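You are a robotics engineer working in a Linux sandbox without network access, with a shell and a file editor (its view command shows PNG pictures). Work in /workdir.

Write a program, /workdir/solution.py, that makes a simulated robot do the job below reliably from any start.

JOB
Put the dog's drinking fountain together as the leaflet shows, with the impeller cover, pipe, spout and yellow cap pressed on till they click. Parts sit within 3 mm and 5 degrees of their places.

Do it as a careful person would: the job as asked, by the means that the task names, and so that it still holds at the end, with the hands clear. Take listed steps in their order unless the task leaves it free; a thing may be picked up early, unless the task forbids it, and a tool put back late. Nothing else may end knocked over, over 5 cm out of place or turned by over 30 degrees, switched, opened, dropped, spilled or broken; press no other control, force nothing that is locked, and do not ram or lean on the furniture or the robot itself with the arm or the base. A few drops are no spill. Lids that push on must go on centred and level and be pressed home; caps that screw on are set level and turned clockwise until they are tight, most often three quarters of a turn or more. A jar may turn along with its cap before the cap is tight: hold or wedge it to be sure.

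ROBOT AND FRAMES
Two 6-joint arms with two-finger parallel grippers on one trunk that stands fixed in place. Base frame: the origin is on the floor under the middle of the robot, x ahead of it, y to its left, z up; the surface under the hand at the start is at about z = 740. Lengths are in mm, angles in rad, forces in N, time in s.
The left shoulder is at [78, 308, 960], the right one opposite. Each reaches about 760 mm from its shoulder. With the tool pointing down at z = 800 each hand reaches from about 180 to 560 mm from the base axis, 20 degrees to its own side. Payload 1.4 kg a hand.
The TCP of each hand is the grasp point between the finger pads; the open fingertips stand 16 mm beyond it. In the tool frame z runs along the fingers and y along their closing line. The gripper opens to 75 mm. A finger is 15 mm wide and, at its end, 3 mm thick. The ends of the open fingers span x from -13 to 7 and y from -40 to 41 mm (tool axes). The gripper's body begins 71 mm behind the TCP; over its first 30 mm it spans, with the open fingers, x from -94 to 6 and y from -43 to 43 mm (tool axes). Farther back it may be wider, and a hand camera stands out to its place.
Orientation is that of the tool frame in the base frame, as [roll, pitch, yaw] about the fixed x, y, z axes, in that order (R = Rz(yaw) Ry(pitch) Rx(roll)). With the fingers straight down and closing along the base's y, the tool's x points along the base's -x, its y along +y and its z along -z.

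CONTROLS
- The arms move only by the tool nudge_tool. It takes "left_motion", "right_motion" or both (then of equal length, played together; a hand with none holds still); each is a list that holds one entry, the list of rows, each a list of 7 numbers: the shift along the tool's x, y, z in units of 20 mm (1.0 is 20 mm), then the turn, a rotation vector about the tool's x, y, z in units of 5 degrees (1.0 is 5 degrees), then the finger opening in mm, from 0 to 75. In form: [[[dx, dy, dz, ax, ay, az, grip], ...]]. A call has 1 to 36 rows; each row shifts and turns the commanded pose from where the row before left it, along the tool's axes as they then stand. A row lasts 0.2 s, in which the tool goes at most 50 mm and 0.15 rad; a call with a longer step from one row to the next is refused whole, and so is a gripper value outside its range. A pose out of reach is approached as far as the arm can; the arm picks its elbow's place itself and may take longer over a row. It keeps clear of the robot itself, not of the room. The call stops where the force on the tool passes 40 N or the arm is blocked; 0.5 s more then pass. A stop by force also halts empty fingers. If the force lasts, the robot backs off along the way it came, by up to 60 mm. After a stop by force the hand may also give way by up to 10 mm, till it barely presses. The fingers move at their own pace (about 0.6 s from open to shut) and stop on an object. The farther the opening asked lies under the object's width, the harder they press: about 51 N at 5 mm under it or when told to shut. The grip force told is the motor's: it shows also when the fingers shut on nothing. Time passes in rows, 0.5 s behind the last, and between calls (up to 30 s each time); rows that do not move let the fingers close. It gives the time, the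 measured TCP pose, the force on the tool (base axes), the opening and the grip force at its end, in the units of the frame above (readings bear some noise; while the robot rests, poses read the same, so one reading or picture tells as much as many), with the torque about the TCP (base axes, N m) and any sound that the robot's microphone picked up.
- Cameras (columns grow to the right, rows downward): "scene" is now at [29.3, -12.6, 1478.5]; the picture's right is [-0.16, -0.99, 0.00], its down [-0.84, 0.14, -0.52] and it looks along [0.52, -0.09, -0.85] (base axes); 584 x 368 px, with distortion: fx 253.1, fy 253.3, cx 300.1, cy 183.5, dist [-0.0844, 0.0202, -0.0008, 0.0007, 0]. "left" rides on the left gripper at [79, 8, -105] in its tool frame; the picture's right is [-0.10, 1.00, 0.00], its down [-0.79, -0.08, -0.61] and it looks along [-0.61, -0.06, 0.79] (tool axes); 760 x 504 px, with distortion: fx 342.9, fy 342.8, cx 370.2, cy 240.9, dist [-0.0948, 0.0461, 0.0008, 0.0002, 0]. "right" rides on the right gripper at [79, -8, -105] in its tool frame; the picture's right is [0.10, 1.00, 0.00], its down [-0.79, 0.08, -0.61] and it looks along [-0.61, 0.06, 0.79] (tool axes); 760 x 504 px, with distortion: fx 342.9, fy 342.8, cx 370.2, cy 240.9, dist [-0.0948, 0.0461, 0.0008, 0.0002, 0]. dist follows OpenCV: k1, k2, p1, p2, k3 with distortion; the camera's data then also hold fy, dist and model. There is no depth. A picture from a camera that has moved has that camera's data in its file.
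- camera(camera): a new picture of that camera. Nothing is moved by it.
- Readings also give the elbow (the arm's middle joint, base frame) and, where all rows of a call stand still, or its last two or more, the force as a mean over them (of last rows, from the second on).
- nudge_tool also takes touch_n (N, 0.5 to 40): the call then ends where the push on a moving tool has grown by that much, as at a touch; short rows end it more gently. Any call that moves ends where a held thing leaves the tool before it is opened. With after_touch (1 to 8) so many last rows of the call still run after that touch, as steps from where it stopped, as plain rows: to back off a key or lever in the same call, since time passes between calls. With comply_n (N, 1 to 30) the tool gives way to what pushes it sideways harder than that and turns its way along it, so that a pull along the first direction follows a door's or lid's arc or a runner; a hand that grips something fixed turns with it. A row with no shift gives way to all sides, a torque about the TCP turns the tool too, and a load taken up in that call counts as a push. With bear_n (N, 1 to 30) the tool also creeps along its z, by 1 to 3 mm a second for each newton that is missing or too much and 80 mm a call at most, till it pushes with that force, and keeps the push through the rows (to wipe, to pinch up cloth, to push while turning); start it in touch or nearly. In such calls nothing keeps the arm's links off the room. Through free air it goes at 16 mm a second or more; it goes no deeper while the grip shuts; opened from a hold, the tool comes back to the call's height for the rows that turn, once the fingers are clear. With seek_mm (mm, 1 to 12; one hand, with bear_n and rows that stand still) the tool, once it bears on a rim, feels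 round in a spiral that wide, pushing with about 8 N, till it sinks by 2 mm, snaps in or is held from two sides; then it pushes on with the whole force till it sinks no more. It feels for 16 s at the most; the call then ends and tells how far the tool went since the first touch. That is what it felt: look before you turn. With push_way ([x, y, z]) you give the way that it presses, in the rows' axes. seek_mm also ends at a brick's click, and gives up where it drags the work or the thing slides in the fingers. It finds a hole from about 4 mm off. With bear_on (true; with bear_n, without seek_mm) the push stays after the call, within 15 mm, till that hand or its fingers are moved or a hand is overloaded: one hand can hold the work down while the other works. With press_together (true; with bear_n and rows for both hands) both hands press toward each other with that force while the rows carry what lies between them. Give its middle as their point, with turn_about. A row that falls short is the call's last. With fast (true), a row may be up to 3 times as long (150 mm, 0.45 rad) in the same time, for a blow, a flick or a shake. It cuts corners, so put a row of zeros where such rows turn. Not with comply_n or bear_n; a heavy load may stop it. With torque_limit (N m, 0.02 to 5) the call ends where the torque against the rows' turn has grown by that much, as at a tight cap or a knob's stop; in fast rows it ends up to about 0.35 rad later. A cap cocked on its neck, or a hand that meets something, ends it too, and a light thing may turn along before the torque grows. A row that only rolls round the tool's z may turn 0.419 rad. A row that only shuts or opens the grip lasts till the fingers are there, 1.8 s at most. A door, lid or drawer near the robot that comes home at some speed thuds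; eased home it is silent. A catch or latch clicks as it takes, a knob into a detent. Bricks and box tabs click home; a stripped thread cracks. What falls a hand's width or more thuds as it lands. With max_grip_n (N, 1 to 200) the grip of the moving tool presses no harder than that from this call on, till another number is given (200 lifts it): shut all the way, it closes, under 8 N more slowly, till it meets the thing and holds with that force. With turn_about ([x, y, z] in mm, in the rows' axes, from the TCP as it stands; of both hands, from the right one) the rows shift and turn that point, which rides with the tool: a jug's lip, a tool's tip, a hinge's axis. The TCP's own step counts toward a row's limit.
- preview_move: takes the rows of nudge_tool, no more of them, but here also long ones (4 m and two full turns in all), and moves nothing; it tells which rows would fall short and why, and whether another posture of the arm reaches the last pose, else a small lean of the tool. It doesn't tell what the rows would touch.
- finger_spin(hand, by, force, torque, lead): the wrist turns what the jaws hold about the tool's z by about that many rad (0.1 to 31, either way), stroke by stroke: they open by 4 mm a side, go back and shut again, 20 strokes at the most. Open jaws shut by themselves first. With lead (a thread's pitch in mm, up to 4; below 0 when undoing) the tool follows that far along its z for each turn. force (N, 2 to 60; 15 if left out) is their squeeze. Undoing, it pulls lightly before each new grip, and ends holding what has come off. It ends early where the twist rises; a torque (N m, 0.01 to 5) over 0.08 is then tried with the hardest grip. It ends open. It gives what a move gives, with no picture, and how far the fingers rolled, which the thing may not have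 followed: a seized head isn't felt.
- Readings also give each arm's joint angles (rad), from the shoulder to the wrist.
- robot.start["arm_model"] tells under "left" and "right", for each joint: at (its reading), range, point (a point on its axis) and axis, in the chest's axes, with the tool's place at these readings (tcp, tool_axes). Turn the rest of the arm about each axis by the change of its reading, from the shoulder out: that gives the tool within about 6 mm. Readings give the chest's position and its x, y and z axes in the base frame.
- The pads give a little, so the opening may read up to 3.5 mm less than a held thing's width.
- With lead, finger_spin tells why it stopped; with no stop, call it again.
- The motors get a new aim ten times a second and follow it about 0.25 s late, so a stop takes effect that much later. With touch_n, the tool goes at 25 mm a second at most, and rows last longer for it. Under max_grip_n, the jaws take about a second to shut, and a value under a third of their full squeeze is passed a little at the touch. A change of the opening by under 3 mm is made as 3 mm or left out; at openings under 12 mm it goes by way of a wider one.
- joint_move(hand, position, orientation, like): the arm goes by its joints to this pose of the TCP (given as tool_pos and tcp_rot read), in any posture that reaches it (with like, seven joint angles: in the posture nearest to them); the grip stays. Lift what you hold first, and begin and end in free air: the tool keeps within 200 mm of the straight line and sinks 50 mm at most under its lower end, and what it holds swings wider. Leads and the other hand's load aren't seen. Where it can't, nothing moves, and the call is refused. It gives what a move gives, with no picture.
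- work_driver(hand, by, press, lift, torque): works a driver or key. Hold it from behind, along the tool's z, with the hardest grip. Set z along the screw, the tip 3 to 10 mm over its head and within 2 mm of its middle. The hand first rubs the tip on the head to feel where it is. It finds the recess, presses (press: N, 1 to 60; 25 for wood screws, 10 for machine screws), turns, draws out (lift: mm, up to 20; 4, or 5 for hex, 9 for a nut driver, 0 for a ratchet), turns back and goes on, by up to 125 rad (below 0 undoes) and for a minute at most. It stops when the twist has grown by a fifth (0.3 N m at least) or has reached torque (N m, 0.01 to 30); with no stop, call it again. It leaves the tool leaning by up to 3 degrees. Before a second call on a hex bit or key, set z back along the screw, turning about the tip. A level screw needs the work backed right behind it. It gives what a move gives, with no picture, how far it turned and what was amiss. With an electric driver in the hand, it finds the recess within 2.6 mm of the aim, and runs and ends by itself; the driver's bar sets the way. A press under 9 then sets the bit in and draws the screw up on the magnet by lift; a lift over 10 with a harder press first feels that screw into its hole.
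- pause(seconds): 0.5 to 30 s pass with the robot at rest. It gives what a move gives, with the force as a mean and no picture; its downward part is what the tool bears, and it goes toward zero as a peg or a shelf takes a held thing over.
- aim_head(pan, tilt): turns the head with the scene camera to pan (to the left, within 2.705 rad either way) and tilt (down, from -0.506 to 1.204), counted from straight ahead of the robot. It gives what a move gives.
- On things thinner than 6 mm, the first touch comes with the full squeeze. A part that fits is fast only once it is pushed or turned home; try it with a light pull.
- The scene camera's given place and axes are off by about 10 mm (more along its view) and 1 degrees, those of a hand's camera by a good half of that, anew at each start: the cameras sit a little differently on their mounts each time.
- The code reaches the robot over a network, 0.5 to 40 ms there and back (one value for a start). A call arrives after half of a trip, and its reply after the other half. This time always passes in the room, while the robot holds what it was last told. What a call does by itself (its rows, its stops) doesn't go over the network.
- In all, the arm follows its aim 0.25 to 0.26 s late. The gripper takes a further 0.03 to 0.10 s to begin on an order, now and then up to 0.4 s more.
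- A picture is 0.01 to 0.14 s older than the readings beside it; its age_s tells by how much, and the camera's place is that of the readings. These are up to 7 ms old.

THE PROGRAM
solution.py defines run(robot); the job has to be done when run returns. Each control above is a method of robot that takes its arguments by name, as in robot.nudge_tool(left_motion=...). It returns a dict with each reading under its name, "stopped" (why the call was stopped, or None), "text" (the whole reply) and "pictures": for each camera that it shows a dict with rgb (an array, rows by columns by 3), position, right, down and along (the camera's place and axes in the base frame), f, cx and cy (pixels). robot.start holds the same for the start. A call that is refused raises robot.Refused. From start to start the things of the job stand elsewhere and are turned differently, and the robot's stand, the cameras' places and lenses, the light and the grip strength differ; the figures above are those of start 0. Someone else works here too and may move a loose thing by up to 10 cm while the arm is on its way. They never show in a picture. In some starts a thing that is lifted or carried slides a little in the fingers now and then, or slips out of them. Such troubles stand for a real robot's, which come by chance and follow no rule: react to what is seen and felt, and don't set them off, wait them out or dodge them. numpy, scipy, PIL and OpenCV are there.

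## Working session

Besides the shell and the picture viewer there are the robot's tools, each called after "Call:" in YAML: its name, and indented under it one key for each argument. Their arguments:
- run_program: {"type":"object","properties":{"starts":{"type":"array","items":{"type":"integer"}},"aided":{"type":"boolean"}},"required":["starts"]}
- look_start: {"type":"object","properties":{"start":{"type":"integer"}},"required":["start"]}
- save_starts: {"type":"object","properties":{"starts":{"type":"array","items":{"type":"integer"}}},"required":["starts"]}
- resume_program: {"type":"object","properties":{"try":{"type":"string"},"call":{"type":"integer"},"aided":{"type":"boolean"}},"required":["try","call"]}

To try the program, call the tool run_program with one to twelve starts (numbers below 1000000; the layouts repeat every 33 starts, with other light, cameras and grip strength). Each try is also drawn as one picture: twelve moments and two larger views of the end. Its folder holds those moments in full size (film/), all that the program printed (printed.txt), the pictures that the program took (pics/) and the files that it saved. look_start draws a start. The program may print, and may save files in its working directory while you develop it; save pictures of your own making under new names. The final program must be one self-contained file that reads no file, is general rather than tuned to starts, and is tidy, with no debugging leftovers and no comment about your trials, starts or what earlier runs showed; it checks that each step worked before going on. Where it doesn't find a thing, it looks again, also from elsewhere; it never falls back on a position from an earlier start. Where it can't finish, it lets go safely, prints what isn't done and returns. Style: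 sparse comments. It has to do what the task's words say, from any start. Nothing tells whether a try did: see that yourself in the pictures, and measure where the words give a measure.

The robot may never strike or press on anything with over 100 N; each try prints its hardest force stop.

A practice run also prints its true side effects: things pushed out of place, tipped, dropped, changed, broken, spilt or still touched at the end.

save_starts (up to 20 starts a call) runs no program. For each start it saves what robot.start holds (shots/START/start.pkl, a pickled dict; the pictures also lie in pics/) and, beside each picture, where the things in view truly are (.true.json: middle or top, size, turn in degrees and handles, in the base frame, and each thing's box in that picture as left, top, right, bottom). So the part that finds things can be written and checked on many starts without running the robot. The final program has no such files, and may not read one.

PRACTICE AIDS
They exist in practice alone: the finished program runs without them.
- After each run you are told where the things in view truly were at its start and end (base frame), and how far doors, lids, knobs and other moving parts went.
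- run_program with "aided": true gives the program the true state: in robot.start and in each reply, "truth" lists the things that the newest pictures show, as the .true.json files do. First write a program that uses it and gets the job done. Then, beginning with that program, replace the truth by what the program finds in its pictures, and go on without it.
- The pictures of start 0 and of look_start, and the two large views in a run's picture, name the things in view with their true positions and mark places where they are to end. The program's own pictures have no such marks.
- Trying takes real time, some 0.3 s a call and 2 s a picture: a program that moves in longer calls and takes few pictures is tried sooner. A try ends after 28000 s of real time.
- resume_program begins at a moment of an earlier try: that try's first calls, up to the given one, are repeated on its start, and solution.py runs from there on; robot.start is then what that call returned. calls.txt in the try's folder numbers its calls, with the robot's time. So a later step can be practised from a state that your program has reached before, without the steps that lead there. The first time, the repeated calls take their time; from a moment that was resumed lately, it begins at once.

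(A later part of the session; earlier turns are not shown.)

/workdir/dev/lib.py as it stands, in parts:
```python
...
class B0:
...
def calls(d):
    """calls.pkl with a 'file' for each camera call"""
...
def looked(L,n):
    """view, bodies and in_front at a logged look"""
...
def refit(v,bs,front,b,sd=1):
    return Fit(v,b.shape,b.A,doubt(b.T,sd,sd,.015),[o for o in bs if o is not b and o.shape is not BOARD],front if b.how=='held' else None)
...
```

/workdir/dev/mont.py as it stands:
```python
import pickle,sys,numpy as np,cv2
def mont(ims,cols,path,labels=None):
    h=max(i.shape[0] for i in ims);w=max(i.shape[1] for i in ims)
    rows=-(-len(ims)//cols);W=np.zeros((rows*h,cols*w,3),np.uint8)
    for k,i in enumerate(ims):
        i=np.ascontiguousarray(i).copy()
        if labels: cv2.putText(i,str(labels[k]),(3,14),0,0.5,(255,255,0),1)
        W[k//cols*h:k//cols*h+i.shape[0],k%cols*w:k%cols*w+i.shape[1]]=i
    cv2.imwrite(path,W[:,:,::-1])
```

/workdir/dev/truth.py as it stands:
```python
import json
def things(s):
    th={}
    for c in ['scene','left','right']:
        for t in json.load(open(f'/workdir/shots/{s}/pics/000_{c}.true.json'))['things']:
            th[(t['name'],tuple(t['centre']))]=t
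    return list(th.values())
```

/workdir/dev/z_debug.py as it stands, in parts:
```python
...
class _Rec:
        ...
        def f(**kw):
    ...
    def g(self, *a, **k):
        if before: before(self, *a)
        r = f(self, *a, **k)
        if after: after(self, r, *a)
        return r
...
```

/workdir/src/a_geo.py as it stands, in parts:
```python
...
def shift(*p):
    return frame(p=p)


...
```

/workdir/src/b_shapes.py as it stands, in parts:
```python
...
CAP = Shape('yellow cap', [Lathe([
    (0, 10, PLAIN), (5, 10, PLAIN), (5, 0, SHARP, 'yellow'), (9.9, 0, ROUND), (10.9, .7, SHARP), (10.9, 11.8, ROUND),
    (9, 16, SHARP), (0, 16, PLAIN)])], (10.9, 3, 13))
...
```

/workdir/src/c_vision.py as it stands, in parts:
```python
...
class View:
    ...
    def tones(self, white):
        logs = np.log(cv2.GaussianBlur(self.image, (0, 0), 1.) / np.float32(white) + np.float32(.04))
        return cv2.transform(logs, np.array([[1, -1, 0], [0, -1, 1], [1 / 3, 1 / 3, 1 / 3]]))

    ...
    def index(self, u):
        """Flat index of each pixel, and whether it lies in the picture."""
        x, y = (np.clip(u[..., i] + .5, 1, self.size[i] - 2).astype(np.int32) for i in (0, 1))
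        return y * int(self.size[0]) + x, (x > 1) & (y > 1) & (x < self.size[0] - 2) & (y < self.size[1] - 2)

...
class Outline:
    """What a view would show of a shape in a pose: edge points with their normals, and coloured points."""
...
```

```bash
cd /workdir && cat dev/z_debug.py && cat dev/sm.py dev/lg.sh dev/sub.py && cat dev/lib.py && ls runs | tail -20 && ls dev
```

```text
# ================================================================ DEV ONLY
import pickle as _pk, time as _tm, traceback as _tb, sys as _sys, os as _os
cv2.setNumThreads(1)
np.set_printoptions(suppress=True, precision=1, linewidth=220)
_LOG = []; _OUT = [None]; _JOB = [None]
_N = {'fountain basin': BASIN, 'pump motor': MOTOR, 'pump impeller': IMPELLER, 'impeller cover': COVER, 'foam ring': RING, 'riser pipe': PIPE, 'filter plate': PLATE, 'carbon filter': FILTER, 'drinking dish': DISH, 'dome spout': SPOUT, 'spout cap': CAP}
def _say(*a):
    print(*a, file=_OUT[0], flush=True)
class _Rec:
    def __init__(s, robot):
        s.robot = robot; s.start = robot.start; s.Refused = robot.Refused; s.n = 0; s.truth = None
        _LOG.append(('start', {}, s.strip(robot.start)))
    def strip(s, r):
        r = dict(r); r['pictures'] = {k: {a: b for a, b in v.items() if a != 'rgb'} for k, v in (r.get('pictures') or {}).items()}; return r
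    def __getattr__(s, name):
        def f(**kw):
            s.n += 1
            try: r = getattr(s.robot, name)(**kw)
            except s.Refused as e: _say('  REFUSED', e); raise
            j = _JOB[0]; e = s.strip(r)
            if j: e['_aim'] = {h: a.aim.copy() for h, a in j.arms.items()}; e['_sag'] = {h: a.sag.copy() for h, a in j.arms.items()}
            _LOG.append((name, kw, e)); s.truth = r.get('truth')
            odd = {k: v for k, v in r.items() if k in ('stopped', 'heard') and v or 'out of reach' in k}
            if odd: _say('  #%d' % s.n, odd)
            return r
        return f
def _wrap(cls, name, after=None, before=None):
    f = getattr(cls, name)
    def g(self, *a, **k):
        if before: before(self, *a)
        r = f(self, *a, **k)
        if after: after(self, r, *a)
        return r
    setattr(cls, name, g)
def _now(): return '#%d t%.0f' % (_JOB[0].link.robot.n, _JOB[0].link.reading['time_s'])
def _true(body):
    th = _JOB[0].link.robot.truth
    th = th.get('things', []) if isinstance(th, dict) else th or []
    c = [t for t in th if _N.get(t['name']) is body.shape]
    return min(c, key=lambda t: norm(body.centre - t['centre'])) if c else None
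def _desc(b):
    if b.local is None: return b.shape.name + ' none'
    t = _true(b)
    return '%s %s t%.1f s%.2f%s' % (b.shape.name.split()[-1], b.centre, tilt(b.T) / DEG, b.seen, ' MISS%d' % b.missed if b.missed else '') + (' true%s t%d' % (t['centre'] - b.centre, t['tilt']) if t else '')
_CUR = [None]; _ABS = []; _FIT = {}
_Z = {MOTOR: 22, IMPELLER: 32.5, COVER: 48, RING: 44, PIPE: 90, PLATE: 78, FILTER: 79, DISH: 99, SPOUT: 130, CAP: 144}
def _trueoff(p):
    a, b = _true(p), _true(_JOB[0].scene.basin)
    return a and b and 'r%.0f z%.0f t%d' % (abs(norm(np.subtract(a['centre'], b['centre'])[:2]) - 52 * (p.shape is FILTER)), a['centre'][2] - 740 - _Z[p.shape], a['tilt'])
_wrap(Body, 'absorb', lambda s, r, fit, *a: _FIT.__setitem__(s, '%.0f/%.0f' % (100 * fit.support, 100 * fit.colour)))
_wrap(Body, 'absorb', lambda s, r, fit, *a: _ABS.append('%s%.0f%s' % (s.shape.name.split()[-1][:3], 100 * fit.score, '!%d' % r if r > 16 else '')))
def _looked(s, v):
    _LOG[-1][2]['_state'] = dict(hand=s.hand, cam=v.T, tool=s.tool.T, width=v.width, white=s.scene.white[s.hand], bodies=[(b.shape.name, b.T, b.size, 'held' if b is s.load else 'seated' if b.parent else 'loose', b.missed) for b in s.scene.bodies()])
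    p = _CUR[0]; o = _desc(p) if p is not None else ''
    if p is not None and p.local is not None and p.parent is not None and norm(p.centre[:2] - s.scene.basin.T[:2, 3]) < 70:
        h = s.planner.host(p); o += ' seat%s' % between(s.planner.seat(p), p.T)[:3]
        a, b = _true(p), _true(h)
        if a and b: o += ' relerr%s' % (np.array(a['centre']) - b['centre'] - p.centre + h.centre)
    _say('  look', _now(), 'w%.1f' % s.arm.width, o, '|', ' '.join(_ABS), *['-' + b.shape.name.split()[-1][:3] for b in s.scene.bodies() if b.missed]); _ABS.clear()
_wrap(Hands, 'look', _looked, lambda s: _ABS.clear())
_wrap(Job, 'assemble', None, lambda s, p: (_CUR.__setitem__(0, p), _say('==', p.shape.name, _now())))
_wrap(Hands, 'survey', lambda s, r: _say('survey', _now(), 'cpu %.0f' % _tm.process_time(), '; '.join(_desc(b) for b in [s.scene.basin] + s.scene.parts), [t.x[:6] / DEG for t in s.scene.tools.values()]))
_wrap(Planner, 'plan', lambda s, m, p: _say(' plan', m.hand, 'cost %.1f' % m.cost, m.hand and 'lean %.0f' % np.degrees(np.arccos(-m.grasp[2, 2])), 'seat' if m.spot is None else m.spot[:3, 3]))
_wrap(Scene, 'find', lambda s, r, p, *a: _CUR[0] is not None and _say(' find', _desc(p)))
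_wrap(Scene, 'recapture', lambda s, r, p, *a: _say(' recapture', _desc(p)))
_wrap(Scene, 'settle', lambda s, r, p, *a: _say(' settle', _desc(p)))
def _state(s):
    T = s.tool.truly(s.arm.q); p = s.load
    return '%s F%s' % (_now(), s.arm.read('ft_force')) + (' w%.1f off%s tilt%.1f' % (s.arm.width, between(s.planner.seat(p), T @ p.local)[:3], tilt(T @ p.local) / DEG) if p is not None and norm(p.centre[:2] - s.scene.basin.T[:2, 3]) < 70 else '')
_wrap(Hands, 'slide', lambda s, r, T, step=0, free=True: free or _say('  slid', _state(s), 'miss', between(T, s.tool.T)[:3]))
_wrap(Arm, 'push', lambda s, r, q, f: _say('  push', f, _state(_JOB[0])))
_wrap(Arm, 'relax', lambda s, r: _say('  relax', _state(_JOB[0])))
_wrap(Trouble, '__init__', lambda s, r, *a: _say(' TROUBLE', *a, _JOB[0] and _now()))
_wrap(Hands, 'tour', None, lambda s: _say(' tour', _now()))
_wrap(Job, 'tamp', None, lambda s, p: _say(' TAMP', _now()))
_wrap(Job, 'park', None, lambda s, *a: _say(' park', _now(), *[x[:3, 3] for x in a if x is not None]))
_wrap(Job, 'take', lambda s, r, p: _say(' took', _now(), 'w%.1f' % s.arm.width))
_wrap(Job, 'release', None, lambda s, p: _say(' release', _now()))
_wrap(Body, 'tie', None, lambda p, *a: _say(' OK', _now(), _desc(p), between(_JOB[0].planner.seat(p), p.T)[:3], _FIT.get(p), 'TRUE', _trueoff(p)))
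_wrap(Scene, 'follow_basin', lambda s, r, v: _say(' BASIN', _desc(s.basin)))
_init = Job.__init__
def _init2(s, robot): _init(s, robot); _JOB[0] = s
Job.__init__ = _init2
_run = run
def run(robot):
    _OUT[0] = open(_os.environ.get('DEVLOG', 'log.txt'), 'w')
    try: _run(_Rec(robot))
    except Exception as e:
        _say(_tb.format_exc()); print('ERR', repr(e)[:100], _CUR[0] and _CUR[0].shape.name)
    finally:
        if 'DEVLOG' not in _os.environ: _pk.dump(_LOG, open('calls.pkl', 'wb'))
        _say('end cpu %.0f' % _tm.process_time(), _JOB[0] and _now())
# sm.py 016 : one summary per start
import sys,glob,re
for pre in sys.argv[1:]:
  for d in sorted(glob.glob(f'/workdir/runs/{pre}*')):
    o=[];f=0;lean=''
    for l in open(d+'/log.txt'):
        w=l.split()
        if not w:continue
        if l.startswith('=='):o.append('| '+w[-3][-4:]);f=0;lean=''
        elif w[0]=='plan' and w[1]!='None':lean=w[1][0]+w[5]
        elif w[0]=='took':o.append(lean)
        elif w[0]=='push':f=int(re.search(r'-(\d+)\.\]',l).group(1))
        elif w[0]=='OK':
            t=l.split('TRUE')[1].split();bad=len(t)==3 and(int(t[0][1:])>2 or abs(int(t[1][1:]))>1 or int(t[2][1:])>2)
            o.append('%dN s%s'%(f,re.search(r' s0\.(\d\d)',l).group(1))+(' BAD '+' '.join(t)+' '+w[1] if bad else ''))
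        elif w[0]=='TROUBLE':o.append('!'+' '.join(w[1:-1])[-34:])
        elif w[0] in('TAMP','park','BASIN'):o.append(w[0]+w[1]*(w[0]!='BASIN'))
        elif w[0]=='tour':o.append('tour')
        elif w[0]=='REFUSED' or 'Error' in l:o.append(l.strip()[:90])
        elif w[0]=='end':o.append('END cpu'+w[2]+w[3])
    s=' '.join(o);print(d.split('/')[-1],s if len(s)<900 else s[:750]+' ... '+s[-100:])
#!/bin/bash
# lg.sh run [from-pattern] [n lines]
grep -v '^  File\|^    ' /workdir/runs/$1/log.txt | awk -v p="${2:-survey}" 'f||$0~p{f=1;print}' | head -${3:-60} | sed 's/  */ /g;s/\[ /[/g;s/ \]/]/g' | cut -c1-${4:-150}
def sub(p,*pairs):
    p='/workdir/'+p;s=open(p).read()
    for a,b in pairs:
        assert s.count(a)==1,(p,a,s.count(a))
        s=s.replace(a,b)
    open(p,'w').write(s)
def cut(p,a,b,new):
    """replaces from a up to (not including) b"""
    p='/workdir/'+p;s=open(p).read();assert s.count(a)==1,(a,s.count(a));i=s.index(a);j=s.index(b,i+1) if b else len(s)
    open(p,'w').write(s[:i]+new+s[j:])
import sys,pickle,json,glob,time,os
sys.path.insert(0,'/workdir/dev')
import numpy as np,cv2
np.set_printoptions(suppress=True,precision=2,linewidth=200)
for f in sorted(glob.glob('/workdir/src/[a-z]_*.py')): exec(compile(open(f).read(),f,'exec'))
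from mont import mont
from truth import things
NAMES={'fountain basin':BASIN,'pump motor':MOTOR,'pump impeller':IMPELLER,'impeller cover':COVER,'foam ring':RING,'riser pipe':PIPE,'filter plate':PLATE,'carbon filter':FILTER,'drinking dish':DISH,'dome spout':SPOUT,'spout cap':CAP}
def tool(r,h): return frame(Rotation.from_euler('xyz',r[h+'_tcp_rot']).as_matrix(),r[h+'_tool_pos'])
def loadpic(path):
    j=json.load(open(path+'.json'));j['rgb']=cv2.imread(path+'.png')[:,:,::-1].copy();return j
class B0:
    def __init__(s,shape,T,tilt=0):s.shape=shape;s.T=T;s.tilt=tilt
def truebodies(s):
    return [B0(NAMES[t['name']],frame(rod([0,0,t['yaw']*DEG]),np.array(t['centre'])-NAMES[t['name']].middle),t['tilt']) for t in things(s%33) if t['name'] in NAMES]
def draw(v,items,f=1,box=None,mask=False):
    im=v.rgb.copy()
    if mask: im[v.open==0]=im[v.open==0]//2+np.array([60,0,60],np.uint8)
    x0,y0,x1,y1=box or(0,0,im.shape[1],im.shape[0])
    M=np.array([[f,0,(0.5-x0)*f-0.5],[0,f,(0.5-y0)*f-0.5]])
    im=cv2.warpAffine(im,M,(int((x1-x0)*f),int((y1-y0)*f)),flags=cv2.INTER_CUBIC)
    for o in items:
        for p,e in zip(o.u@M[:,:2].T+M[:,2],o.edge):
            if e:cv2.circle(im,(int(p[0]*16),int(p[1]*16)),12,(255,0,0),-1,cv2.LINE_AA,4)
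    return np.ascontiguousarray(im[::-1,::-1])
def calib(pic,T,w):
    v=View(pic);M0=inv(T)@v.T;v.T=M0;L=lever(-M0[:3,3]);f=Fit(v,Fingers(w),np.eye(4),L@np.diag([5.]*3+[.01]*3)**2@L.T);return M0,inv(f.T)@M0
def surveyset(d):
    """list of (hand, picture, tool pose, width, mount) from a run's pics folder"""
    out=[];s=int(d.split('start')[-1]);st=pickle.load(open(f'/workdir/shots/{s%33}/start.pkl','rb'));M={}
    for h in HANDS:
        M0=inv(tool(st,h))@View(st['pictures'][h]).T;p=loadpic(f'{d}/pics/000_{h}');T=View(p).T@inv(M0);M[h]=M0,calib(p,T,75)[1]
    for f in sorted(glob.glob(d+'/pics/*.png')):
        h=f[:-4].split('_')[-1]
        if h in HANDS:
            p=loadpic(f[:-4]);out.append((h,p,frame(Rotation.from_matrix(np.c_[p['right'],p['down'],p['along']]).as_matrix(),p['position'])@inv(M[h][0]),75 if '/000_' in f else 0,M[h][1]))
    return s,st,out
class FakeArm:
    def __init__(s,st,h,T):s.chain=Chain(st,h);s.pose=T;s.q=s.chain.ik(T)[0];s.width=75.
def scene_of(d):
    s,st,out=surveyset(d);arms={h:FakeArm(st,h,[o for o in out if o[0]==h][0][2]) for h in HANDS}
    sc=Scene(arms,{h:[o for o in out if o[0]==h][0][1] for h in HANDS})
    return s,sc,[Shot(h,p,arms[h].chain.ik(T)[0],w) for h,p,T,w,M in out]
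def calls(d):
    """calls.pkl with a 'file' for each camera call"""
    d=d if d.startswith('/') or d.startswith('runs') else 'runs/'+d
    L=pickle.load(open(d+'/calls.pkl','rb'));fs=sorted((f for f in glob.glob(d+'/pics/*.png') if '/000_' not in f),key=lambda f:int(os.path.basename(f).split('_')[0]));k=0
    for h,p in L[0][2]['pictures'].items():p['file']=f'{d}/pics/000_{h}.png'
    for name,kw,r in L[1:]:
        if name=='camera':
            r['pictures'][kw['camera']]['file']=fs[k];k+=1
    return L
def rgb_of(L,n):
    return cv2.imread(list(L[n][2]['pictures'].values())[0]['file'])[:,:,::-1].copy()
SH={s.name:s for s in list(NAMES.values())+[BOARD]}
def looked(L,n):
    """view, bodies and in_front at a logged look"""
    r=L[n][2];st=r['_state'];p=dict(r['pictures'][st['hand']],rgb=rgb_of(L,n));v=View(p,st['white']);v.T=st['cam'];v.cover(app(st['tool'],hand_blocks(st['width'])[:-2]),3)
    bs=[]
    for name,T,size,how,missed in st['bodies']:
        b=B0(SH[name],T);b.how=how;b.missed=missed;b.size=size;b.A=shift(*size*(app(T,b.shape.middle)-v.T[:3,3]))@T;bs.append(b)
    back=inv(st['tool'])
    def front(X):
        X=app(back,X);return (X[:,0]>7)|(abs(X[:,1])<st['width']/2-1.5)
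    return v,bs,front
def refit(v,bs,front,b,sd=1):
    return Fit(v,b.shape,b.A,doubt(b.T,sd,sd,.015),[o for o in bs if o is not b and o.shape is not BOARD],front if b.how=='held' else None)
def scene_at(L,n):
    """a Scene rebuilt from a logged look: scene, view, and truth by body"""
    v,bs,front=looked(L,n);st=L[n][2]['_state'];sc=Scene.__new__(Scene);sc.tracker=Tracker();h=v.hand=st['hand'];v.width=st['width']
    ch=Chain(L[0][2],h);t=Tool(sc.tracker,ch,ch.ik(st['tool'])[0]);sc.tracker.P*=1e-4;sc.tools={h:t};c=Body(sc.tracker);c.put(v.T,np.eye(6)*1e-8,t);sc.cameras={h:c}
    sc.boards=[];sc.parts=[];sc.leaflet=None;sc.white={h:st['white']};th=L[n][2].get('truth') or [];th=th.get('things',[]) if isinstance(th,dict) else th;tr={}
    for b in bs:
        B=Body(sc.tracker,b.shape);B.put(b.T,doubt(b.T,.7,.7,.01),t if b.how=='held' else sc.basin if b.how=='seated' else None);B.size=b.size;B.missed=b.missed;B.how=b.how
        if b.shape is BASIN:sc.basin=B
        else:(sc.boards if b.shape is BOARD else sc.parts).append(B)
        c=[x for x in th if NAMES.get(x['name']) is b.shape]
        if c:tr[B]=min(c,key=lambda x:norm(B.centre-x['centre']))
    return sc,v,tr
012_start17
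012_start22
013_start17
013_start22
014_start22
015_start17
015_start22
016_start16
016_start17
016_start19
016_start22
017_start0
018_start10
018_start17
018_start2
018_start22
019_start15
019_start19
019_start8
019_start9
__pycache__
ba.py
ba2.py
base.py
build.sh
e1.py
e2.py
e3.py
e4.py
e5.py
e6.py
head.py
kin.py
layouts.py
layouts2.py
lg.sh
lib.py
mk.sh
mock.py
mont.py
p1.py
p2.py
p3.py
pics.py
replay.py
shapes0.py
shapes1.py
sm.py
sub.py
t1.py
t10.py
t11.py
t12.py
t13.py
t14.py
t2.py
t20.py
t21.py
t22.py
t23.py
t24.py
t25.py
t26.py
t27.py
t3.py
t30.py
t31.py
t32.py
t33.py
t34.py
t35.py
t36.py
t37.py
t38.py
t39.py
t4.py
t40.py
t41.py
t42.py
t43.py
t44.py
t45.py
t46.py
t47.py
t5.py
t6.py
t7.py
t8.py
t9.py
truth.py
vis.py
x1.py
z_debug.py
```

```bash
cd /workdir && dev/lg.sh 019_start15 '== spout' 26 170; echo; dev/lg.sh 019_start9 '== foam' 22 170; echo; dev/lg.sh 019_start8 '== impeller #' 40 150
```

```text
== spout #359 t376
 plan right cost 3.0 lean 49 seat
 look #361 t381 w63.2 spout [674.3 -359.7 759.7] t15.7 s0.76 true[1.7 0.7 0.3] t15 | spo76
 settle spout [674.3 -359.7 759.7] t15.7 s0.76 true[1.7 0.7 0.3] t15
 plan right cost 3.1 lean 49 seat
 TROUBLE it is out of reach #361 t381
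 look #365 t387 w63.2 spout [674.3 -359.7 759.7] t15.7 s0.72 true[1.7 0.7 0.3] t15 | spo72
 settle spout [674.3 -359.7 759.7] t15.7 s0.72 true[1.7 0.7 0.3] t15
 plan right cost 3.1 lean 49 seat
 look #367 t390 w63.2 spout [674.4 -359.7 759.6] t15.7 s0.73 true[1.6 0.7 0.4] t15 | spo73
 settle spout [674.4 -359.7 759.6] t15.7 s0.73 true[1.6 0.7 0.4] t15
 plan right cost 3.1 lean 49 seat
 TROUBLE it is out of reach #367 t390
 look #371 t396 w63.2 spout [674.4 -359.7 759.6] t15.7 s0.73 true[1.6 0.7 0.4] t15 | spo73
 settle spout [674.4 -359.7 759.6] t15.7 s0.73 true[1.6 0.7 0.4] t15
 plan right cost 3.1 lean 49 seat
 look #373 t399 w63.2 spout [674.4 -359.7 759.6] t15.7 s0.75 true[1.6 0.7 0.4] t15 | spo75
 settle spout [674.4 -359.7 759.6] t15.7 s0.75 true[1.6 0.7 0.4] t15
 plan right cost 3.1 lean 49 seat
 TROUBLE it is out of reach #373 t399
 look #377 t406 w63.2 spout [674.4 -359.7 759.6] t15.7 s0.75 true[1.6 0.7 0.4] t15 | spo75
 settle spout [674.4 -359.7 759.6] t15.7 s0.75 true[1.6 0.7 0.4] t15
 plan right cost 3.1 lean 49 seat
 look #379 t408 w63.2 spout [674.4 -359.7 759.6] t15.7 s0.76 true[1.6 0.7 0.4] t15 | spo76
 settle spout [674.4 -359.7 759.6] t15.7 s0.76 true[1.6 0.7 0.4] t15
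 plan right cost 3.1 lean 49 seat

== foam ring #255 t258
 plan right cost 0.0 lean 0 seat
 look #258 t265 w67.9 ring [361.8 -480.3 761.6] t0.3 s0.87 true[2.2 1.3 -0.6] t0 | boa73 rin87 dis69 spo69 cap79
 settle ring [361.8 -480.3 761.6] t0.3 s0.87 true[2.2 1.3 -0.6] t0
 plan right cost 0.0 lean 0 seat
 look #260 t266 w67.9 ring [361.8 -480.3 761.7] t0.3 s0.85 true[2.2 1.3 -0.7] t0 | boa77 rin85 spo63 cap72
 look #262 t268 w67.9 ring [361.8 -480.2 761.7] t0.3 s0.77 true[2.2 1.2 -0.7] t0 | boa80 rin77 spo71 cap74
 #263 {'stopped': 'stopped in row 1 (right hand): the held thing left the tool; the commanded pose is now the measured one'}
 TROUBLE stopped in row 1 (right hand): the held thing left the tool; the commanded pose is now the measured one #263 t270
 look #269 t276 w67.6 ring [359.9 -478.3 761.9] t0.5 s0.87 true[2.1 1.3 -0.9] t0 | boa67 rin87!31 dis74 spo69 cap76
 settle ring [359.9 -478.3 761.9] t0.5 s0.87 true[2.1 1.3 -0.9] t0
 plan right cost 0.0 lean 0 seat
 look #271 t278 w67.6 ring [359.9 -478.1 762.] t0.5 s0.89 true[2.1 1.1 -1.] t0 | boa71 rin89 dis69 spo70 cap81
 settle ring [359.9 -478.1 762.] t0.5 s0.89 true[2.1 1.1 -1.] t0
 plan right cost 0.0 lean 0 seat
 look #273 t280 w67.6 ring [358.6 -476.5 760.7] t0.2 s0.83 true[3.4 -0.5 0.3] t0 | boa78 rin83!27 spo63!29 cap72!32
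 look #275 t281 w67.6 ring [358.4 -476.6 760.6] t0.2 s0.78 true[3.6 -0.4 0.4] t0 | boa83 rin78 spo67 cap74
 took #276 t283 w51.8
 look #278 t284 w51.8 ring [359.4 -477.2 784.2] t0.6 s0.72 true[3.6 0.2 -0.2] t0 | boa81 rin72 spo66 cap75
 look #280 t287 w51.8 ring [404.4 -127.7 871.5] t0.2 s0.77 true[0.6 1.7 -0.5] t0 seat[1.3 1.5 87.6] relerr[-1.2 0.5 -0.6] | bas64 boa71 mot38 cov63 rin77 pla69 fil58
 look #282 t289 w51.8 ring [404.1 -130.3 818.3] t0.0 s0.71 true[0.9 1.3 -0.3] t0 seat[1. -1.1 34.4] relerr[-1. 0.1 -0.4] | bas53 boa54 mot31 cov46 rin71 pla60 fil47 fil43
 look #284 t290 w51.8 ring [403.4 -129.2 812.4] t0.2 s0.73 true[1.6 1.2 -0.4] t0 seat[0.1 0. 28.7] relerr[-0.1 -0. -0.7] | bas52 boa55 mot30 cov40 rin73 pla63 fil45 fil40

== impeller #49 t80
 plan right cost 0.5 lean 21 seat
 look #51 t84 w34.4 impeller [372. 95.8 765.2] t7.0 s0.46 true[-0. 2.2 -2.2] t0 | boa67!19 imp46 cov52 pip71 pla61 fil58 fil66
 settle impeller [372. 95.8 765.2] t7.0 s0.46 true[-0. 2.2 -2.2] t0
 plan right cost 0.5 lean 21 seat
 look #53 t86 w34.4 impeller [372.1 95.8 764.8] t7.0 s0.41 true[-0.1 2.2 -1.8] t0 | boa55 imp41 cov49 pip79 pla62 fil49
 look #55 t87 w34.4 impeller [372.1 95.8 765.] t6.0 s0.42 true[-0.1 2.2 -2.] t0 | boa52 imp42 cov46 pip85 pla57 fil54
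 look #57 t88 w34.4 impeller [372.8 98.3 763.7] t0.7 s0.50 true[-0.8 -0.3 -0.7] t0 | boa53!16 imp50!24 cov50 pip89 pla60 fil56
 took #59 t91 w20.6
 look #61 t92 w20.6 impeller [375.2 99.2 786.5] t1.3 s0.68 true[-1.2 -0.2 -0.5] t0 | boa57 imp68 cov57 pip78 pla61 fil49
 look #63 t95 w20.6 impeller [438.8 -148.3 876.5] t0.7 s0.68 true[-2.8 2.3 1.5] t1 seat[-0.7 -0.4 104.] relerr[-1.1 -0.5 1.5] | bas55 boa46 mot45 imp6
 look #65 t97 w20.6 impeller [439.9 -148.3 805.7] t0.4 s0.50 true[-2.9 1.3 1.3] t1 seat[0. -0.7 33.2] relerr[-1.1 -1.4 1.3] | bas56 mot38 imp50 cov63 
 look #67 t98 w20.6 impeller [439. -147.3 798.2] t0.4 s0.51 true[-3. 0.3 1.8] t1 seat[-0.7 -0.9 25.8] relerr[-1.4 -1.2 1.7] | bas56!29 mot38 imp51 cov
 look #69 t99 w20.6 impeller [440.8 -146.9 793.1] t0.4 s0.46 true[-2.8 0.9 0.9] t1 seat[1. -0.1 20.8] relerr[-1.1 -0.9 0.7] | bas50 mot38 imp46 cov58 
 look #71 t100 w20.6 impeller [438.5 -147. 791.5] t0.0 s0.45 true[-2.5 0. 1.5] t1 seat[-1.2 -0.2 19.1] relerr[-0.8 -1.7 1.4] | bas52 mot37 imp45 cov53
 look #73 t101 w20.6 impeller [439.4 -147. 793.6] t0.3 s0.48 true[-2.4 1. 1.4] t1 seat[-0.4 -0.1 21.3] relerr[-0.7 -0.9 1.2] | bas52 mot39 imp48 cov54
 slid #74 t103 F[0.1 -0.7 1.9] w20.6 off[0.4 1.2 -0.8] tilt0.1 miss [0.3 1.2 0.7]
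 relax #75 t104 F[1.5 0.8 0.] w20.6 off[0.6 2. 0.3] tilt0.0
 look #76 t104 w20.6 impeller [440.6 -145.2 771.9] t2.2 s0.67 true[-2.6 0.2 2.1] t1 seat[0.3 1.7 -0.4] relerr[-0.9 -1.6 1.9] | bas48 imp67 pla44
 release #76 t104
 look #79 t106 w30.6 impeller [439.3 -147.1 773.1] t1.6 s0.59 true[-1.3 1.1 -0.1] t1 seat[-0.8 0.1 0.6] relerr[0.4 -0.8 -0.1] | bas52 mot43 imp59 cov5
 OK #79 t106 impeller [439.3 -147.1 773.1] t1.6 s0.59 true[-1.3 1.1 -0.1] t1 [-0.8 0.1 0.6] 74/19 TRUE r1 z0 t1
== impeller cover #79 t106
 plan right cost 1.3 lean 28 seat
 look #81 t109 w45.6 cover [405. 142.5 765.4] t1.0 s0.54 true[-1. -1.5 -1.4] t0 | boa63 cov54!26 pip73!17 pla62!16 fil51!18 fil51!18
 settle cover [405. 142.5 765.4] t1.0 s0.54 true[-1. -1.5 -1.4] t0
 plan right cost 1.3 lean 28 seat
 look #83 t111 w45.6 cover [405. 142.3 765.6] t1.2 s0.55 true[-1. -1.3 -1.6] t0 | boa53 cov55 pip80 pla51 fil58 fil42
 look #85 t113 w45.6 cover [405. 142.3 765.5] t1.0 s0.46 true[-1. -1.3 -1.5] t0 | boa49!18 cov46 pip78 pla37 fil60 fil43
 took #86 t114 w32.2
 look #88 t116 w32.2 cover [404.8 142.5 787.7] t1.0 s0.61 true[-0.8 -0.5 -1.7] t0 | boa57 cov61 pip79 pla52 fil56 fil43
 look #90 t119 w32.2 cover [438. -146.7 877.1] t0.4 s0.67 true[-1. 1.7 -0.1] t1 seat[-1.6 0.1 89.4] relerr[0.6 -0.1 -0.2] | bas60 boa49 mot46 imp62 co
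 look #92 t121 w32.2 cover [439.4 -146.9 817.2] t0.3 s0.55 true[-0.4 1.9 -0.2] t1 seat[-0.3 -0.2 29.4] relerr[1.3 0. -0.2] | bas51 mot43 imp53 cov55 p
 look #94 t122 w32.2 cover [439.6 -146.6 812.3] t0.1 s0.54 true[-0.6 1.6 -0.3] t1 seat[-0. 0.1 24.5] relerr[1. -0.2 -0.3] | bas51 mot39 imp54 cov54 pl
 look #96 t123 w32.2 cover [439.5 -146.8 806.4] t0.2 s0.51 true[-0.5 1.8 -0.4] t1 seat[-0. -0.1 18.6] relerr[1. 0. -0.4] | bas50 mot43 imp55 cov51 pla
 slid #97 t124 F[-0.8 -0.2 2.7] w32.2 off[-0.5 -0.1 0.9] tilt0.2 miss [-0.5 -0.1 2.4]
 push [-0. -0. -7.] #98 t125 F[0.7 0.2 6.4] w32.2 off[-1.8 0.5 0.5] tilt0.4
 push [-0. -0. -12.] #99 t126 F[-1.5 -0.3 12.7] w32.2 off[-2. -0.8 -0.6] tilt0.5
 #100 {'heard': 'snap'}
 push [-0. -0. -17.] #100 t128 F[-2.2 -0.6 18.7] w32.2 off[-2.9 -1.5 -1.7] tilt0.7
```

```bash
cd /workdir && for s in 15 19 9; do dev/lg.sh 019_start$s '== impeller #' 45 200 | awk '/== impeller cover/{exit} /slid|relax|release|TAMP|OK|push/{print;f=1;next} f&&/look/{print}' | cut -c1-170 | head -16; echo; done; python3 dev/sm.py 018 019
```

```text
 slid #76 t101 F[0.7 -1.1 0.] w20.9 off[1. 0.2 0.6] tilt0.4 miss [0.8 0.2 2.1]
 relax #77 t102 F[-1.5 0.2 -0.3] w20.9 off[1.4 0.5 0.9] tilt0.5
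 look #78 t102 w20.9 impeller [512.8 -200.2 773.8] t0.6 s0.30 true[0.2 -0.8 0.2] t0 seat[1.6 0.6 1.2] relerr[-1.5 -0.6 0.3] | bas61 cov67 pla50 spo50
 release #78 t102
 look #81 t103 w29.9 impeller [512.8 -200.1 773.8] t0.6 s0.30 true[0.2 -0.9 -0.8] t0 seat[1.6 0.6 1.2] relerr[-1.5 -0.6 -0.7] | bas64 cov71 pip78 pla58
 OK #81 t103 impeller [512.8 -200.1 773.8] t0.6 s0.30 true[0.2 -0.9 -0.8] t0 [1.6 0.6 1.2] 40/3 TRUE r0 z0 t0

 slid #86 t113 F[-1.6 1.8 2.5] w21.1 off[1.7 0.2 1.8] tilt0.3 miss [1.6 0.4 3.3]
 push [-0. -0. -7.] #87 t115 F[-0.2 -0.1 6.8] w21.1 off[1. 0.4 0.5] tilt0.2
 relax #88 t116 F[0.8 -1.7 0.] w21.1 off[1.8 -0.5 3.] tilt0.6
 look #89 t116 w21.1 impeller [452. -83.4 775.9] t1.1 s0.65 true[0. 0.4 -0.9] t0 seat[0.7 -0.3 2.] relerr[0.6 -0.8 -0.5] | bas58!16 mot42 imp65 dis53
 release #89 t116
 look #92 t118 w30.0 impeller [450.9 -82.6 775.8] t1.6 s0.63 true[1.1 0.6 -1.8] t1 seat[-0.2 0.4 1.9] relerr[1.6 -0.6 -1.4] | bas54 mot45 imp63 dis63
 OK #92 t118 impeller [450.9 -82.6 775.8] t1.6 s0.63 true[1.1 0.6 -1.8] t1 [-0.2 0.4 1.9] 77/27 TRUE r1 z2 t1

 slid #66 t98 F[-1.4 -0.4 0.3] miss [1. -1.6 2.1]
 relax #67 t99 F[-0.2 0.7 -0.9]
 release #67 t99
 look #71 t102 w29.8 impeller [405.5 78.5 763.8] t0.5 s0.67 true[0.5 0.5 0.2] t0 | bas72 boa90 imp67 cov70 pip74
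 look #74 t110 w34.1 impeller [405.3 78.6 764.1] t0.5 s0.59 true[0.7 0.4 -0.1] t0 | boa61 imp59 cov59 pip72 pla70 fil75 fil64
 look #76 t112 w34.1 impeller [405.3 78.6 764.1] t0.3 s0.47 true[0.7 0.4 -0.1] t0 | boa75 imp47 cov61 pip80 pla67 fil65 fil42
 look #78 t113 w34.1 impeller [405.3 78.6 764.1] t0.3 s0.38 true[0.7 0.4 -0.1] t0 | boa75 imp38 cov62 pip79 pla68 fil58 fil39
 look #81 t116 w20.8 impeller [404.2 76.9 785.9] t0.5 s0.72 true[0.8 1.1 -1.9] t0 | boa75 imp72!19 cov62 pip85 pla66 fil63 fil42
 look #84 t121 w20.8 impeller [284.8 -4.5 771.4] t0.3 s0.81 true[0.2 0.5 -2.4] t1 | bas75 boa56 imp81 cov69 pip76 fil77
 slid #85 t122 F[-0.2 -0.4 1.8] miss [0.2 0.6 3.6]
 relax #86 t123 F[1.1 -0.1 -0.2]
 release #86 t123
 look #90 t126 w29.8 impeller [285.1 -3.6 755.7] t0.1 s0.50 true[0.9 -0.4 -0.7] t0 | bas74 boa58 imp50 cov65 pip76 pla56 fil79
 look #92 t128 w33.8 impeller [285.2 -3.7 755.9] t0.3 s0.51 true[0.8 -0.3 -0.9] t0 | bas71 boa66!16 mot48 imp51 cov64 pla75
 look #94 t130 w33.8 impeller [285.3 -3.7 755.6] t0.4 s0.53 true[0.7 -0.3 -0.6] t0 | bas80 boa68 imp53 cov68 pip77 fil74
 look #96 t131 w33.8 impeller [285.3 -3.7 755.4] t0.3 s0.43 true[0.7 -0.3 -0.4] t0 | bas77 boa68 imp43 pip74

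018_start10 tour | otor r14 12N s41 | ller r14 park#58 r14 17N s66 | over r28 12N s59 | ring r14 r28 0N s86 | pipe l42 ! pose is now the measured one #202 ! pose is now the measured one #217 12N s70 | late l42 7N s68 | lter l35 7N s57 | lter r28 7N s64 | dish r14 0N s63 | pout r14 17N s78 | cap r14 17N s71 END cpu83#426
018_start17 tour | otor r14 12N s49 | ller l7 12N s78 | over l7 12N s74 | ring r0 0N s88 | pipe l7 17N s79 | late l14 12N s79 | lter l7 7N s76 | lter l7 0N s73 | dish r0 TAMP#274 TAMP#288 r0 7N s62 | pout r0 17N s77 | cap r0 17N s70 END cpu72#390
018_start2 tour | otor l151 park#34 l42 park#54 l151 park#73 l42 !d pose is now the measured one #94 l42 park#115 l151 park#135 l42 park#157 l151 park#177 l42 park#198 l151 park#217 l42 park#237 l151 park#256 l42 park#276 l151 park#294 ! pose is now the measured one #303 END cpu212#304
018_start22 tour | otor r14 12N s40 | ller l7 0N s79 | over l7 17N s62 | ring r0 0N s82 | pipe l7 17N s74 | late l14 12N s74 | lter l7 7N s80 | lter l14 7N s76 | dish r0 0N s56 | pout r0 17N s65 | cap r0 TAMP#349 17N s69 END cpu70#364
019_start15 tour | otor r14 17N s42 | ller r35 0N s30 | over r14 17N s60 | ring ! pose is now the measured one #119 r7 0N s85 | pipe l49 park#162 r0 TAMP#200 17N s65 | late l28 park#226 r21 0N s72 | lter r21 7N s76 | lter l42 7N s61 | dish r42 7N s68 | pout !it is out of reach #361 !it is out of reach #367 !it is out of reach #373 !it is out of reach #379 !it is out of reach #387 !it is out of reach #393 !it is out of reach #399 !it is out of reach #405 !it is out of reach #413 !it is out of reach #421 !it is out of reach #429 !it is out of reach #435 !it is out of reach #443 !it is out of reach #449 !spout: it is out of reach #453 END cpu132#454
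019_start19 tour | otor r14 12N s38 BAD r0 z2 t1 #53 | ller !it has moved #58 l21 7N s63 BAD r1 z2 t1 #92 | over l21 17N s72 | ring r0 0N s78 | pipe l21 17N s77 | late l28 7N s79 | lter l0 park#214 r14 7N s72 | lter l30 park#264 r7 12N s69 | dish r0 0N s55 | pout r0 TAMP#361 17N s75 | cap r90 park#384 !it has moved #399 !it is not where it was #403 tour !it has moved #427 !it is not where it was #431 tour !it has moved #455 !it is not where it was #459 tour !it has moved #483 !it is not where it was #487 tour r49 park#514 r0 17N s66 END cpu191#554
019_start8 tour | otor r14 12N s40 | ller r21 0N s59 | over r28 17N s58 | ring r0 0N s82 | pipe l35 17N s71 | late l35 7N s78 | lter l21 7N s73 | lter r42 7N s58 | dish r14 7N s60 | pout r0 17N s63 | cap r151 park#320 r75 park#341 r0 17N s64 END cpu126#378
019_start9 tour | otor r14 7N s44 | ller l49 park#62 r14 park#81 r7 TAMP#115 TAMP#129 r7 TAMP#170 TAMP#184 r7 12N s66 | over l21 17N s63 | ring ! pose is now the measured one #263 r0 0N s86 | pipe l28 17N s47 | late l28 7N s71 | lter r21 7N s71 | lter l14 7N s67 | dish r28 0N s65 | pout r0 17N s75 | cap r0 12N s62 END cpu98#499
```

```bash
cd /workdir && grep -v '^  File' runs/019_start9/log.txt | awk '/== impeller #/{f=1} /== impeller cover/{exit} f' | sed 's/  */ /g;s/\[ /[/g;s/ \]/]/g' | awk '/#10[0-9] /{g=1} g' | head -34 | cut -c1-165; echo; grep -v '^  File' runs/018_start17/log.txt | awk '/== dish/{f=1} /== spout/{exit} f' | sed 's/  */ /g;s/\[ /[/g;s/ \]/]/g' | tail -n +9 | head -24 | cut -c1-165
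```

```text
 look #101 t136 w20.8 impeller [405.5 -129.4 874.6] t0.2 s0.65 true[0.5 0.4 0.4] t0 seat[1.3 -0.6 101.5] relerr[-0.2 0.6 0.] | bas63 boa76 mot48 imp65 cov62 pla69 fi
 look #103 t138 w20.8 impeller [404.1 -127.1 807.4] t0.1 s0.44 true[-0.1 0.1 -0.4] t1 seat[-0.1 1.6 34.3] relerr[-0.9 0.4 -0.8] | bas59 mot45 imp44 cov58 pla62 fil71
 look #105 t139 w20.8 impeller [402.6 -128.8 799.8] t0.3 s0.57 true[0.4 0.8 -0.8] t1 seat[-1.7 -0.1 26.6] relerr[-0.3 1. -1.1] | bas55 mot38 imp57 pla63 fil76
 look #107 t140 w20.8 impeller [404.2 -128.1 794.4] t0.1 s0.56 true[0.8 1.1 -0.4] t1 seat[-0.1 0.6 21.2] relerr[0.1 1.4 -0.7] | bas57 mot41 imp56 pla64
 slid #108 t141 F[-0.8 0.6 3.6] w20.5 off[-1.2 -0.4 2.4] tilt0.3 miss [-1. -0.2 3.9]
 push [-0. -0. -7.] #109 t142 F[-2.9 0.1 5.4] w20.8 off[-2.2 0.3 1.3] tilt0.3
 push [-0. -0. -12.] #110 t143 F[-1.8 -0.1 11.1] w20.5 off[-2. -0.6 0.2] tilt0.3
 relax #111 t144 F[2.6 1.5 0.6] w20.8 off[-1. 0. 2.7] tilt0.2
 look #112 t144 w20.8 impeller [403.3 -129.1 775.4] t0.2 s0.56 true[0.7 0.1 -0.4] t1 seat[-1.1 -0.4 2.3] relerr[0. 0.3 0.2] | bas54 mot39 pla64
 release #112 t144
 look #115 t147 w29.8 impeller [402.8 -129.7 775.9] t0.3 s0.63 true[1.2 0.7 -2.9] t1 seat[-1.5 -1. 3.] relerr[0.5 0.9 -2.5] | bas56 mot51 imp63 pla63
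 TAMP #115 t147
 look #118 t149 w6.8 impeller [403. -129.7 775.7] t0.6 s0.77 true[1. 0.7 -2.7] t1 seat[-1.3 -1. 2.7] relerr[0.3 0.9 -2.2] | bas62 boa65 mot52 imp77 pla59 fil47 fil40
 look #120 t150 w6.8 impeller [402.9 -129.8 775.8] t0.8 s0.71 true[1.1 0.8 -2.8] t1 seat[-1.4 -1.1 2.9] relerr[0.3 1. -2.4] | bas57 mot53 imp71 pla61 fil43 fil43
 look #122 t151 w6.8 impeller [402.8 -129.9 776.1] t0.9 s0.70 true[1.2 0.9 -3.1] t1 seat[-1.5 -1.2 3.1] relerr[0.3 1.1 -2.6] | bas55 mot53 imp70 pla64 fil44
 slid #123 t152 F[0.7 -0.9 2.] miss [0.8 -0.6 1.1]
 push [-0. -0. -7.] #124 t153 F[2.2 0.6 5.2]
 push [-0. -0. -12.] #125 t154 F[-0.4 0.3 10.4]
 push [-0. -0. -17.] #126 t155 F[-0.1 1. 14.8]
 relax #127 t156 F[-0.4 -0.8 2.2]
 look #129 t157 w6.8 impeller [402.8 -129.8 776.] t1.3 s0.72 true[1.2 0.8 -3.] t0 seat[-1.5 -1.2 3.] relerr[0.3 -0. -2.5] | bas57 boa67 mot52 imp72 pla62 fil47 fil45
 TAMP #129 t157
 look #132 t160 w6.8 impeller [402.8 -129.8 775.9] t2.0 s0.76 true[1.2 0.8 -2.9] t0 seat[-1.6 -1.3 2.9] relerr[0.3 -0. -2.4] | bas62 boa65 mot54 imp76 pla61 fil46 fi
 look #134 t161 w6.8 impeller [402.3 -131.2 775.9] t2.1 s0.76 true[1.7 2.2 -2.9] t0 seat[-1.7 -1.4 3.] relerr[0.3 0. -2.5] | bas55!16 boa64 mot54 imp76 pla63 fil46 f
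 look #136 t162 w6.8 impeller [402.2 -131.1 776.] t2.1 s0.71 true[1.8 2.1 -3.] t0 seat[-1.8 -1.4 3.1] relerr[0.4 0.1 -2.6] | bas56 mot50 imp71 pla64 fil44
 slid #137 t163 F[0. 0.1 0.2] miss [-0. 0.1 1.4]
 push [-0. -0. -7.] #138 t164 F[2.2 1.7 5.1]
 push [-0. -0. -12.] #139 t165 F[0.7 0.9 10.2]
 push [-0. -0. -17.] #140 t166 F[0.3 0.7 13.1]
 relax #141 t167 F[-0.2 -0.2 0.5]
 look #143 t168 w6.8 impeller [401.9 -131.1 776.6] t2.2 s0.73 true[2.1 2.1 -3.6] t0 seat[-2. -1.7 3.8] relerr[0.6 0.3 -3.3] | bas59 boa65 mot54 imp73 pla61 fil46 fil
 plan right cost 0.2 lean 7 seat
 look #145 t169 w33.8 impeller [402. -131.1 777.2] t2.6 s0.73 true[2. 2.1 -4.2] t0 | bas62 boa69 mot52 imp73 pla65 fil58 fil49
 settle impeller [402. -131.1 777.2] t2.6 s0.73 true[2. 2.1 -4.2] t0

 look #253 t271 w35.0 dish [321.5 -402.8 782.4] t0.6 s0.63 true[1.5 0.8 -1.4] t0 | dis63 spo80 cap79
 look #255 t274 w35.0 dish [380.1 -148.4 909.7] t0.4 s0.64 true[0.9 0.4 -0.7] t1 | boa48 dis64
 look #257 t276 w35.0 dish [382.7 -41.1 909.6] t0.1 s0.68 true[0.3 0.1 -0.6] t0 seat[0.9 -0.9 70.5] relerr[-1. 0.9 -0.5] | boa45 dis68 spo78
 look #259 t277 w35.0 dish [380.3 -42.4 892.9] t0.6 s0.67 true[0.7 -0.6 -0.9] t1 seat[-1.6 -2.3 53.8] relerr[-0.6 0.2 -0.8] | boa46 dis67 spo76
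 look #261 t278 w35.0 dish [381.5 -40.6 889.7] t0.1 s0.65 true[0.5 -0.4 -0.7] t0 seat[-0.3 -0.5 50.6] relerr[-0.9 0.4 -0.5] | boa45 dis65 spo70
 look #263 t279 w35.0 dish [383.1 -40.7 883.5] t0.1 s0.65 true[-0.1 0.7 0.5] t0 seat[1.3 -0.6 44.4] relerr[-1.4 1.6 0.6] | boa50 dis65 spo70
 look #265 t280 w35.0 dish [381.4 -40.8 882.9] t0.1 s0.65 true[0.6 0.8 0.1] t0 seat[-0.4 -0.7 43.8] relerr[-0.7 1.6 0.2] | boa41 dis65 spo74
 slid #266 t281 F[0. 1.3 -0.8] w35.0 off[0.7 2. 31.5] tilt0.4 miss [0.5 1.9 1.5]
 look #267 t281 w35.0 dish [382.2 -38.8 870.5] t0.2 s0.65 true[0.8 -0.2 0.5] t0 seat[0.5 1.4 31.4] relerr[-0.6 0.6 0.6] | boa42 dis65 spo79
 slid #268 t283 F[-2.2 -2.3 -0.3] w35.0 off[-0.1 0.5 2.9] tilt0.2 miss [-0.1 0.6 4.4]
 push [-0. -0. -7.] #269 t284 F[0.5 0.5 0.] w35.3 off[-0.7 2. -2.7] tilt0.3
 relax #270 t285 F[-1.2 -1.4 -3.1] w35.3 off[-2.4 2.1 -2.1] tilt0.4
 look #271 t285 w35.3 dish [380.7 -37.8 837.5] t0.2 s0.63 true[-0.7 -1.2 1.5] t0 seat[2.8 2. -1.6] relerr[-4. -2. 1.6] | boa42 pip56 dis63 spo68
 release #271 t285
 look #274 t288 w44.3 dish [381.2 -38.1 836.8] t0.3 s0.61 true[-0.2 -0.9 2.2] t0 seat[3. 1.7 -2.4] relerr[-3.2 -1.7 2.4] | boa42 pip68 dis61 spo80
 TAMP #274 t288
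 look #277 t290 w44.3 dish [381.4 -38.2 836.4] t0.3 s0.63 true[-0.4 -0.8 2.6] t0 seat[3.1 1.9 -2.7] relerr[-3.3 -1.9 2.7] | boa48 pip73 dis63 spo80
 look #279 t291 w44.3 dish [381.3 -37.9 836.8] t0.3 s0.55 true[-0.3 -1.1 2.2] t0 seat[3.1 1.9 -2.3] relerr[-3.3 -1.9 2.3] | boa43 pip51 dis55 spo77
 look #281 t292 w44.3 dish [381.3 -37.8 837.1] t0.3 s0.53 true[-0.3 -1.2 1.9] t0 seat[3.1 1.9 -2.] relerr[-3.2 -1.9 2.] | boa38 pip53 dis53 spo82
 slid #282 t293 F[-2.2 -3.1 1.5] miss [-0.9 0.5 1.4]
 push [-0. -0. -7.] #283 t294 F[1.4 1. 7.9]
 push [-0. -0. -12.] #284 t295 F[-0.2 0.1 10.7]
 push [-0. -0. -17.] #285 t296 F[-2.6 -1. 15.6]
 relax #286 t297 F[4.6 4.2 0.9]
```

```bash
cd /workdir && cat > dev/t48.py <<'E'
from lib import *
L=calls('019_start19')
for n in range(384,520):
    if L[n][0]=='camera' and '_state' in L[n][2]:
        v,bs,front=looked(L,n);b=[b for b in bs if b.shape is CAP]
        if not b:continue
        b=b[0];f=refit(v,bs,front,b)
        if f.score: 
            o=Outline(v,CAP,f.T);t=v.tones(L[n][2]['_state']['white']).reshape(-1,3)[v.index(o.u[~o.edge])[0]]
            # decoys
            ds=[]
            for dx,dy in((30,0),(-30,0),(0,30),(0,-30)):
                c=B0(CAP,shift(dx,dy,0)@b.T);c.A=c.T;c.how='loose';g=refit(v,[x for x in bs if x is not b],front,c,3);ds.append(g.support if g.score else 0)
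            print(n,b.how,b.missed,'sup %.2f col %.2f sc %.2f sh %.2f'%(f.support,f.colour,f.score,f.share),np.median(t,0),np.round(ds,2))
        else: print(n,'none',f.count,f.share)
E
OMP_NUM_THREADS=1 python3 dev/t48.py | head -30
```

```text
384 held 0 sup 0.75 col 0.74 sc 0.63 sh 0.69 [ 0.24 -1.07 -1.02] [0.18 0.16 0.23 0.22]
387 held 0 sup 0.64 col 0.68 sc 0.52 sh 0.71 [ 0.26 -1.61 -0.98] [0.3  0.17 0.18 0.16]
393 loose 0 sup 0.78 col 0.90 sc 0.73 sh 1.00 [ 0.21 -1.3  -0.54] [0.21 0.32 0.17 0.19]
395 none 0 0.0
397 loose 0 sup 0.50 col 0.59 sc 0.37 sh 1.00 [ 0.33 -1.48 -1.21] [0.28 0.27 0.15 0.18]
399 loose 1 sup 0.56 col 0.17 sc 0.28 sh 1.00 [ 0.39 -1.07 -1.71] [0.32 0.25 0.2  0.2 ]
403 none 0 0.0
423 none 0 0.0
425 loose 0 sup 0.54 col 0.57 sc 0.40 sh 1.00 [ 0.33 -1.61 -1.22] [0.32 0.35 0.22 0.22]
427 loose 1 sup 0.55 col 0.16 sc 0.27 sh 1.00 [ 0.39 -1.05 -1.76] [0.32 0.24 0.21 0.16]
431 none 0 0.0
451 none 0 0.0
453 loose 0 sup 0.49 col 0.56 sc 0.36 sh 1.00 [ 0.33 -1.42 -1.25] [0.39 0.31 0.22 0.18]
455 loose 1 sup 0.56 col 0.11 sc 0.26 sh 1.00 [ 0.4  -0.97 -1.84] [0.28 0.27 0.16 0.19]
459 none 0 0.0
479 none 0 0.0
481 loose 0 sup 0.48 col 0.65 sc 0.38 sh 1.00 [ 0.32 -1.48 -1.13] [0.31 0.24 0.14 0.22]
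483 loose 1 sup 0.57 col 0.20 sc 0.30 sh 1.00 [ 0.38 -1.09 -1.66] [0.37 0.24 0.17 0.19]
487 none 0 0.0
507 none 0 0.0
509 loose 0 sup 0.55 col 0.66 sc 0.44 sh 1.00 [ 0.32 -1.48 -1.08] [0.35 0.3  0.12 0.21]
511 loose 0 sup 0.58 col 0.26 sc 0.32 sh 1.00 [ 0.38 -1.18 -1.58] [0.35 0.21 0.18 0.19]
514 held 0 sup 0.63 col 0.27 sc 0.35 sh 0.58 [ 0.37 -1.12 -1.63] [0.36 0.51 0.17 0.17]
517 held 0 sup 0.63 col 0.96 sc 0.61 sh 0.58 [ 0.2  -1.14 -0.7 ] [0.12 0.13 0.14 0.17]
```

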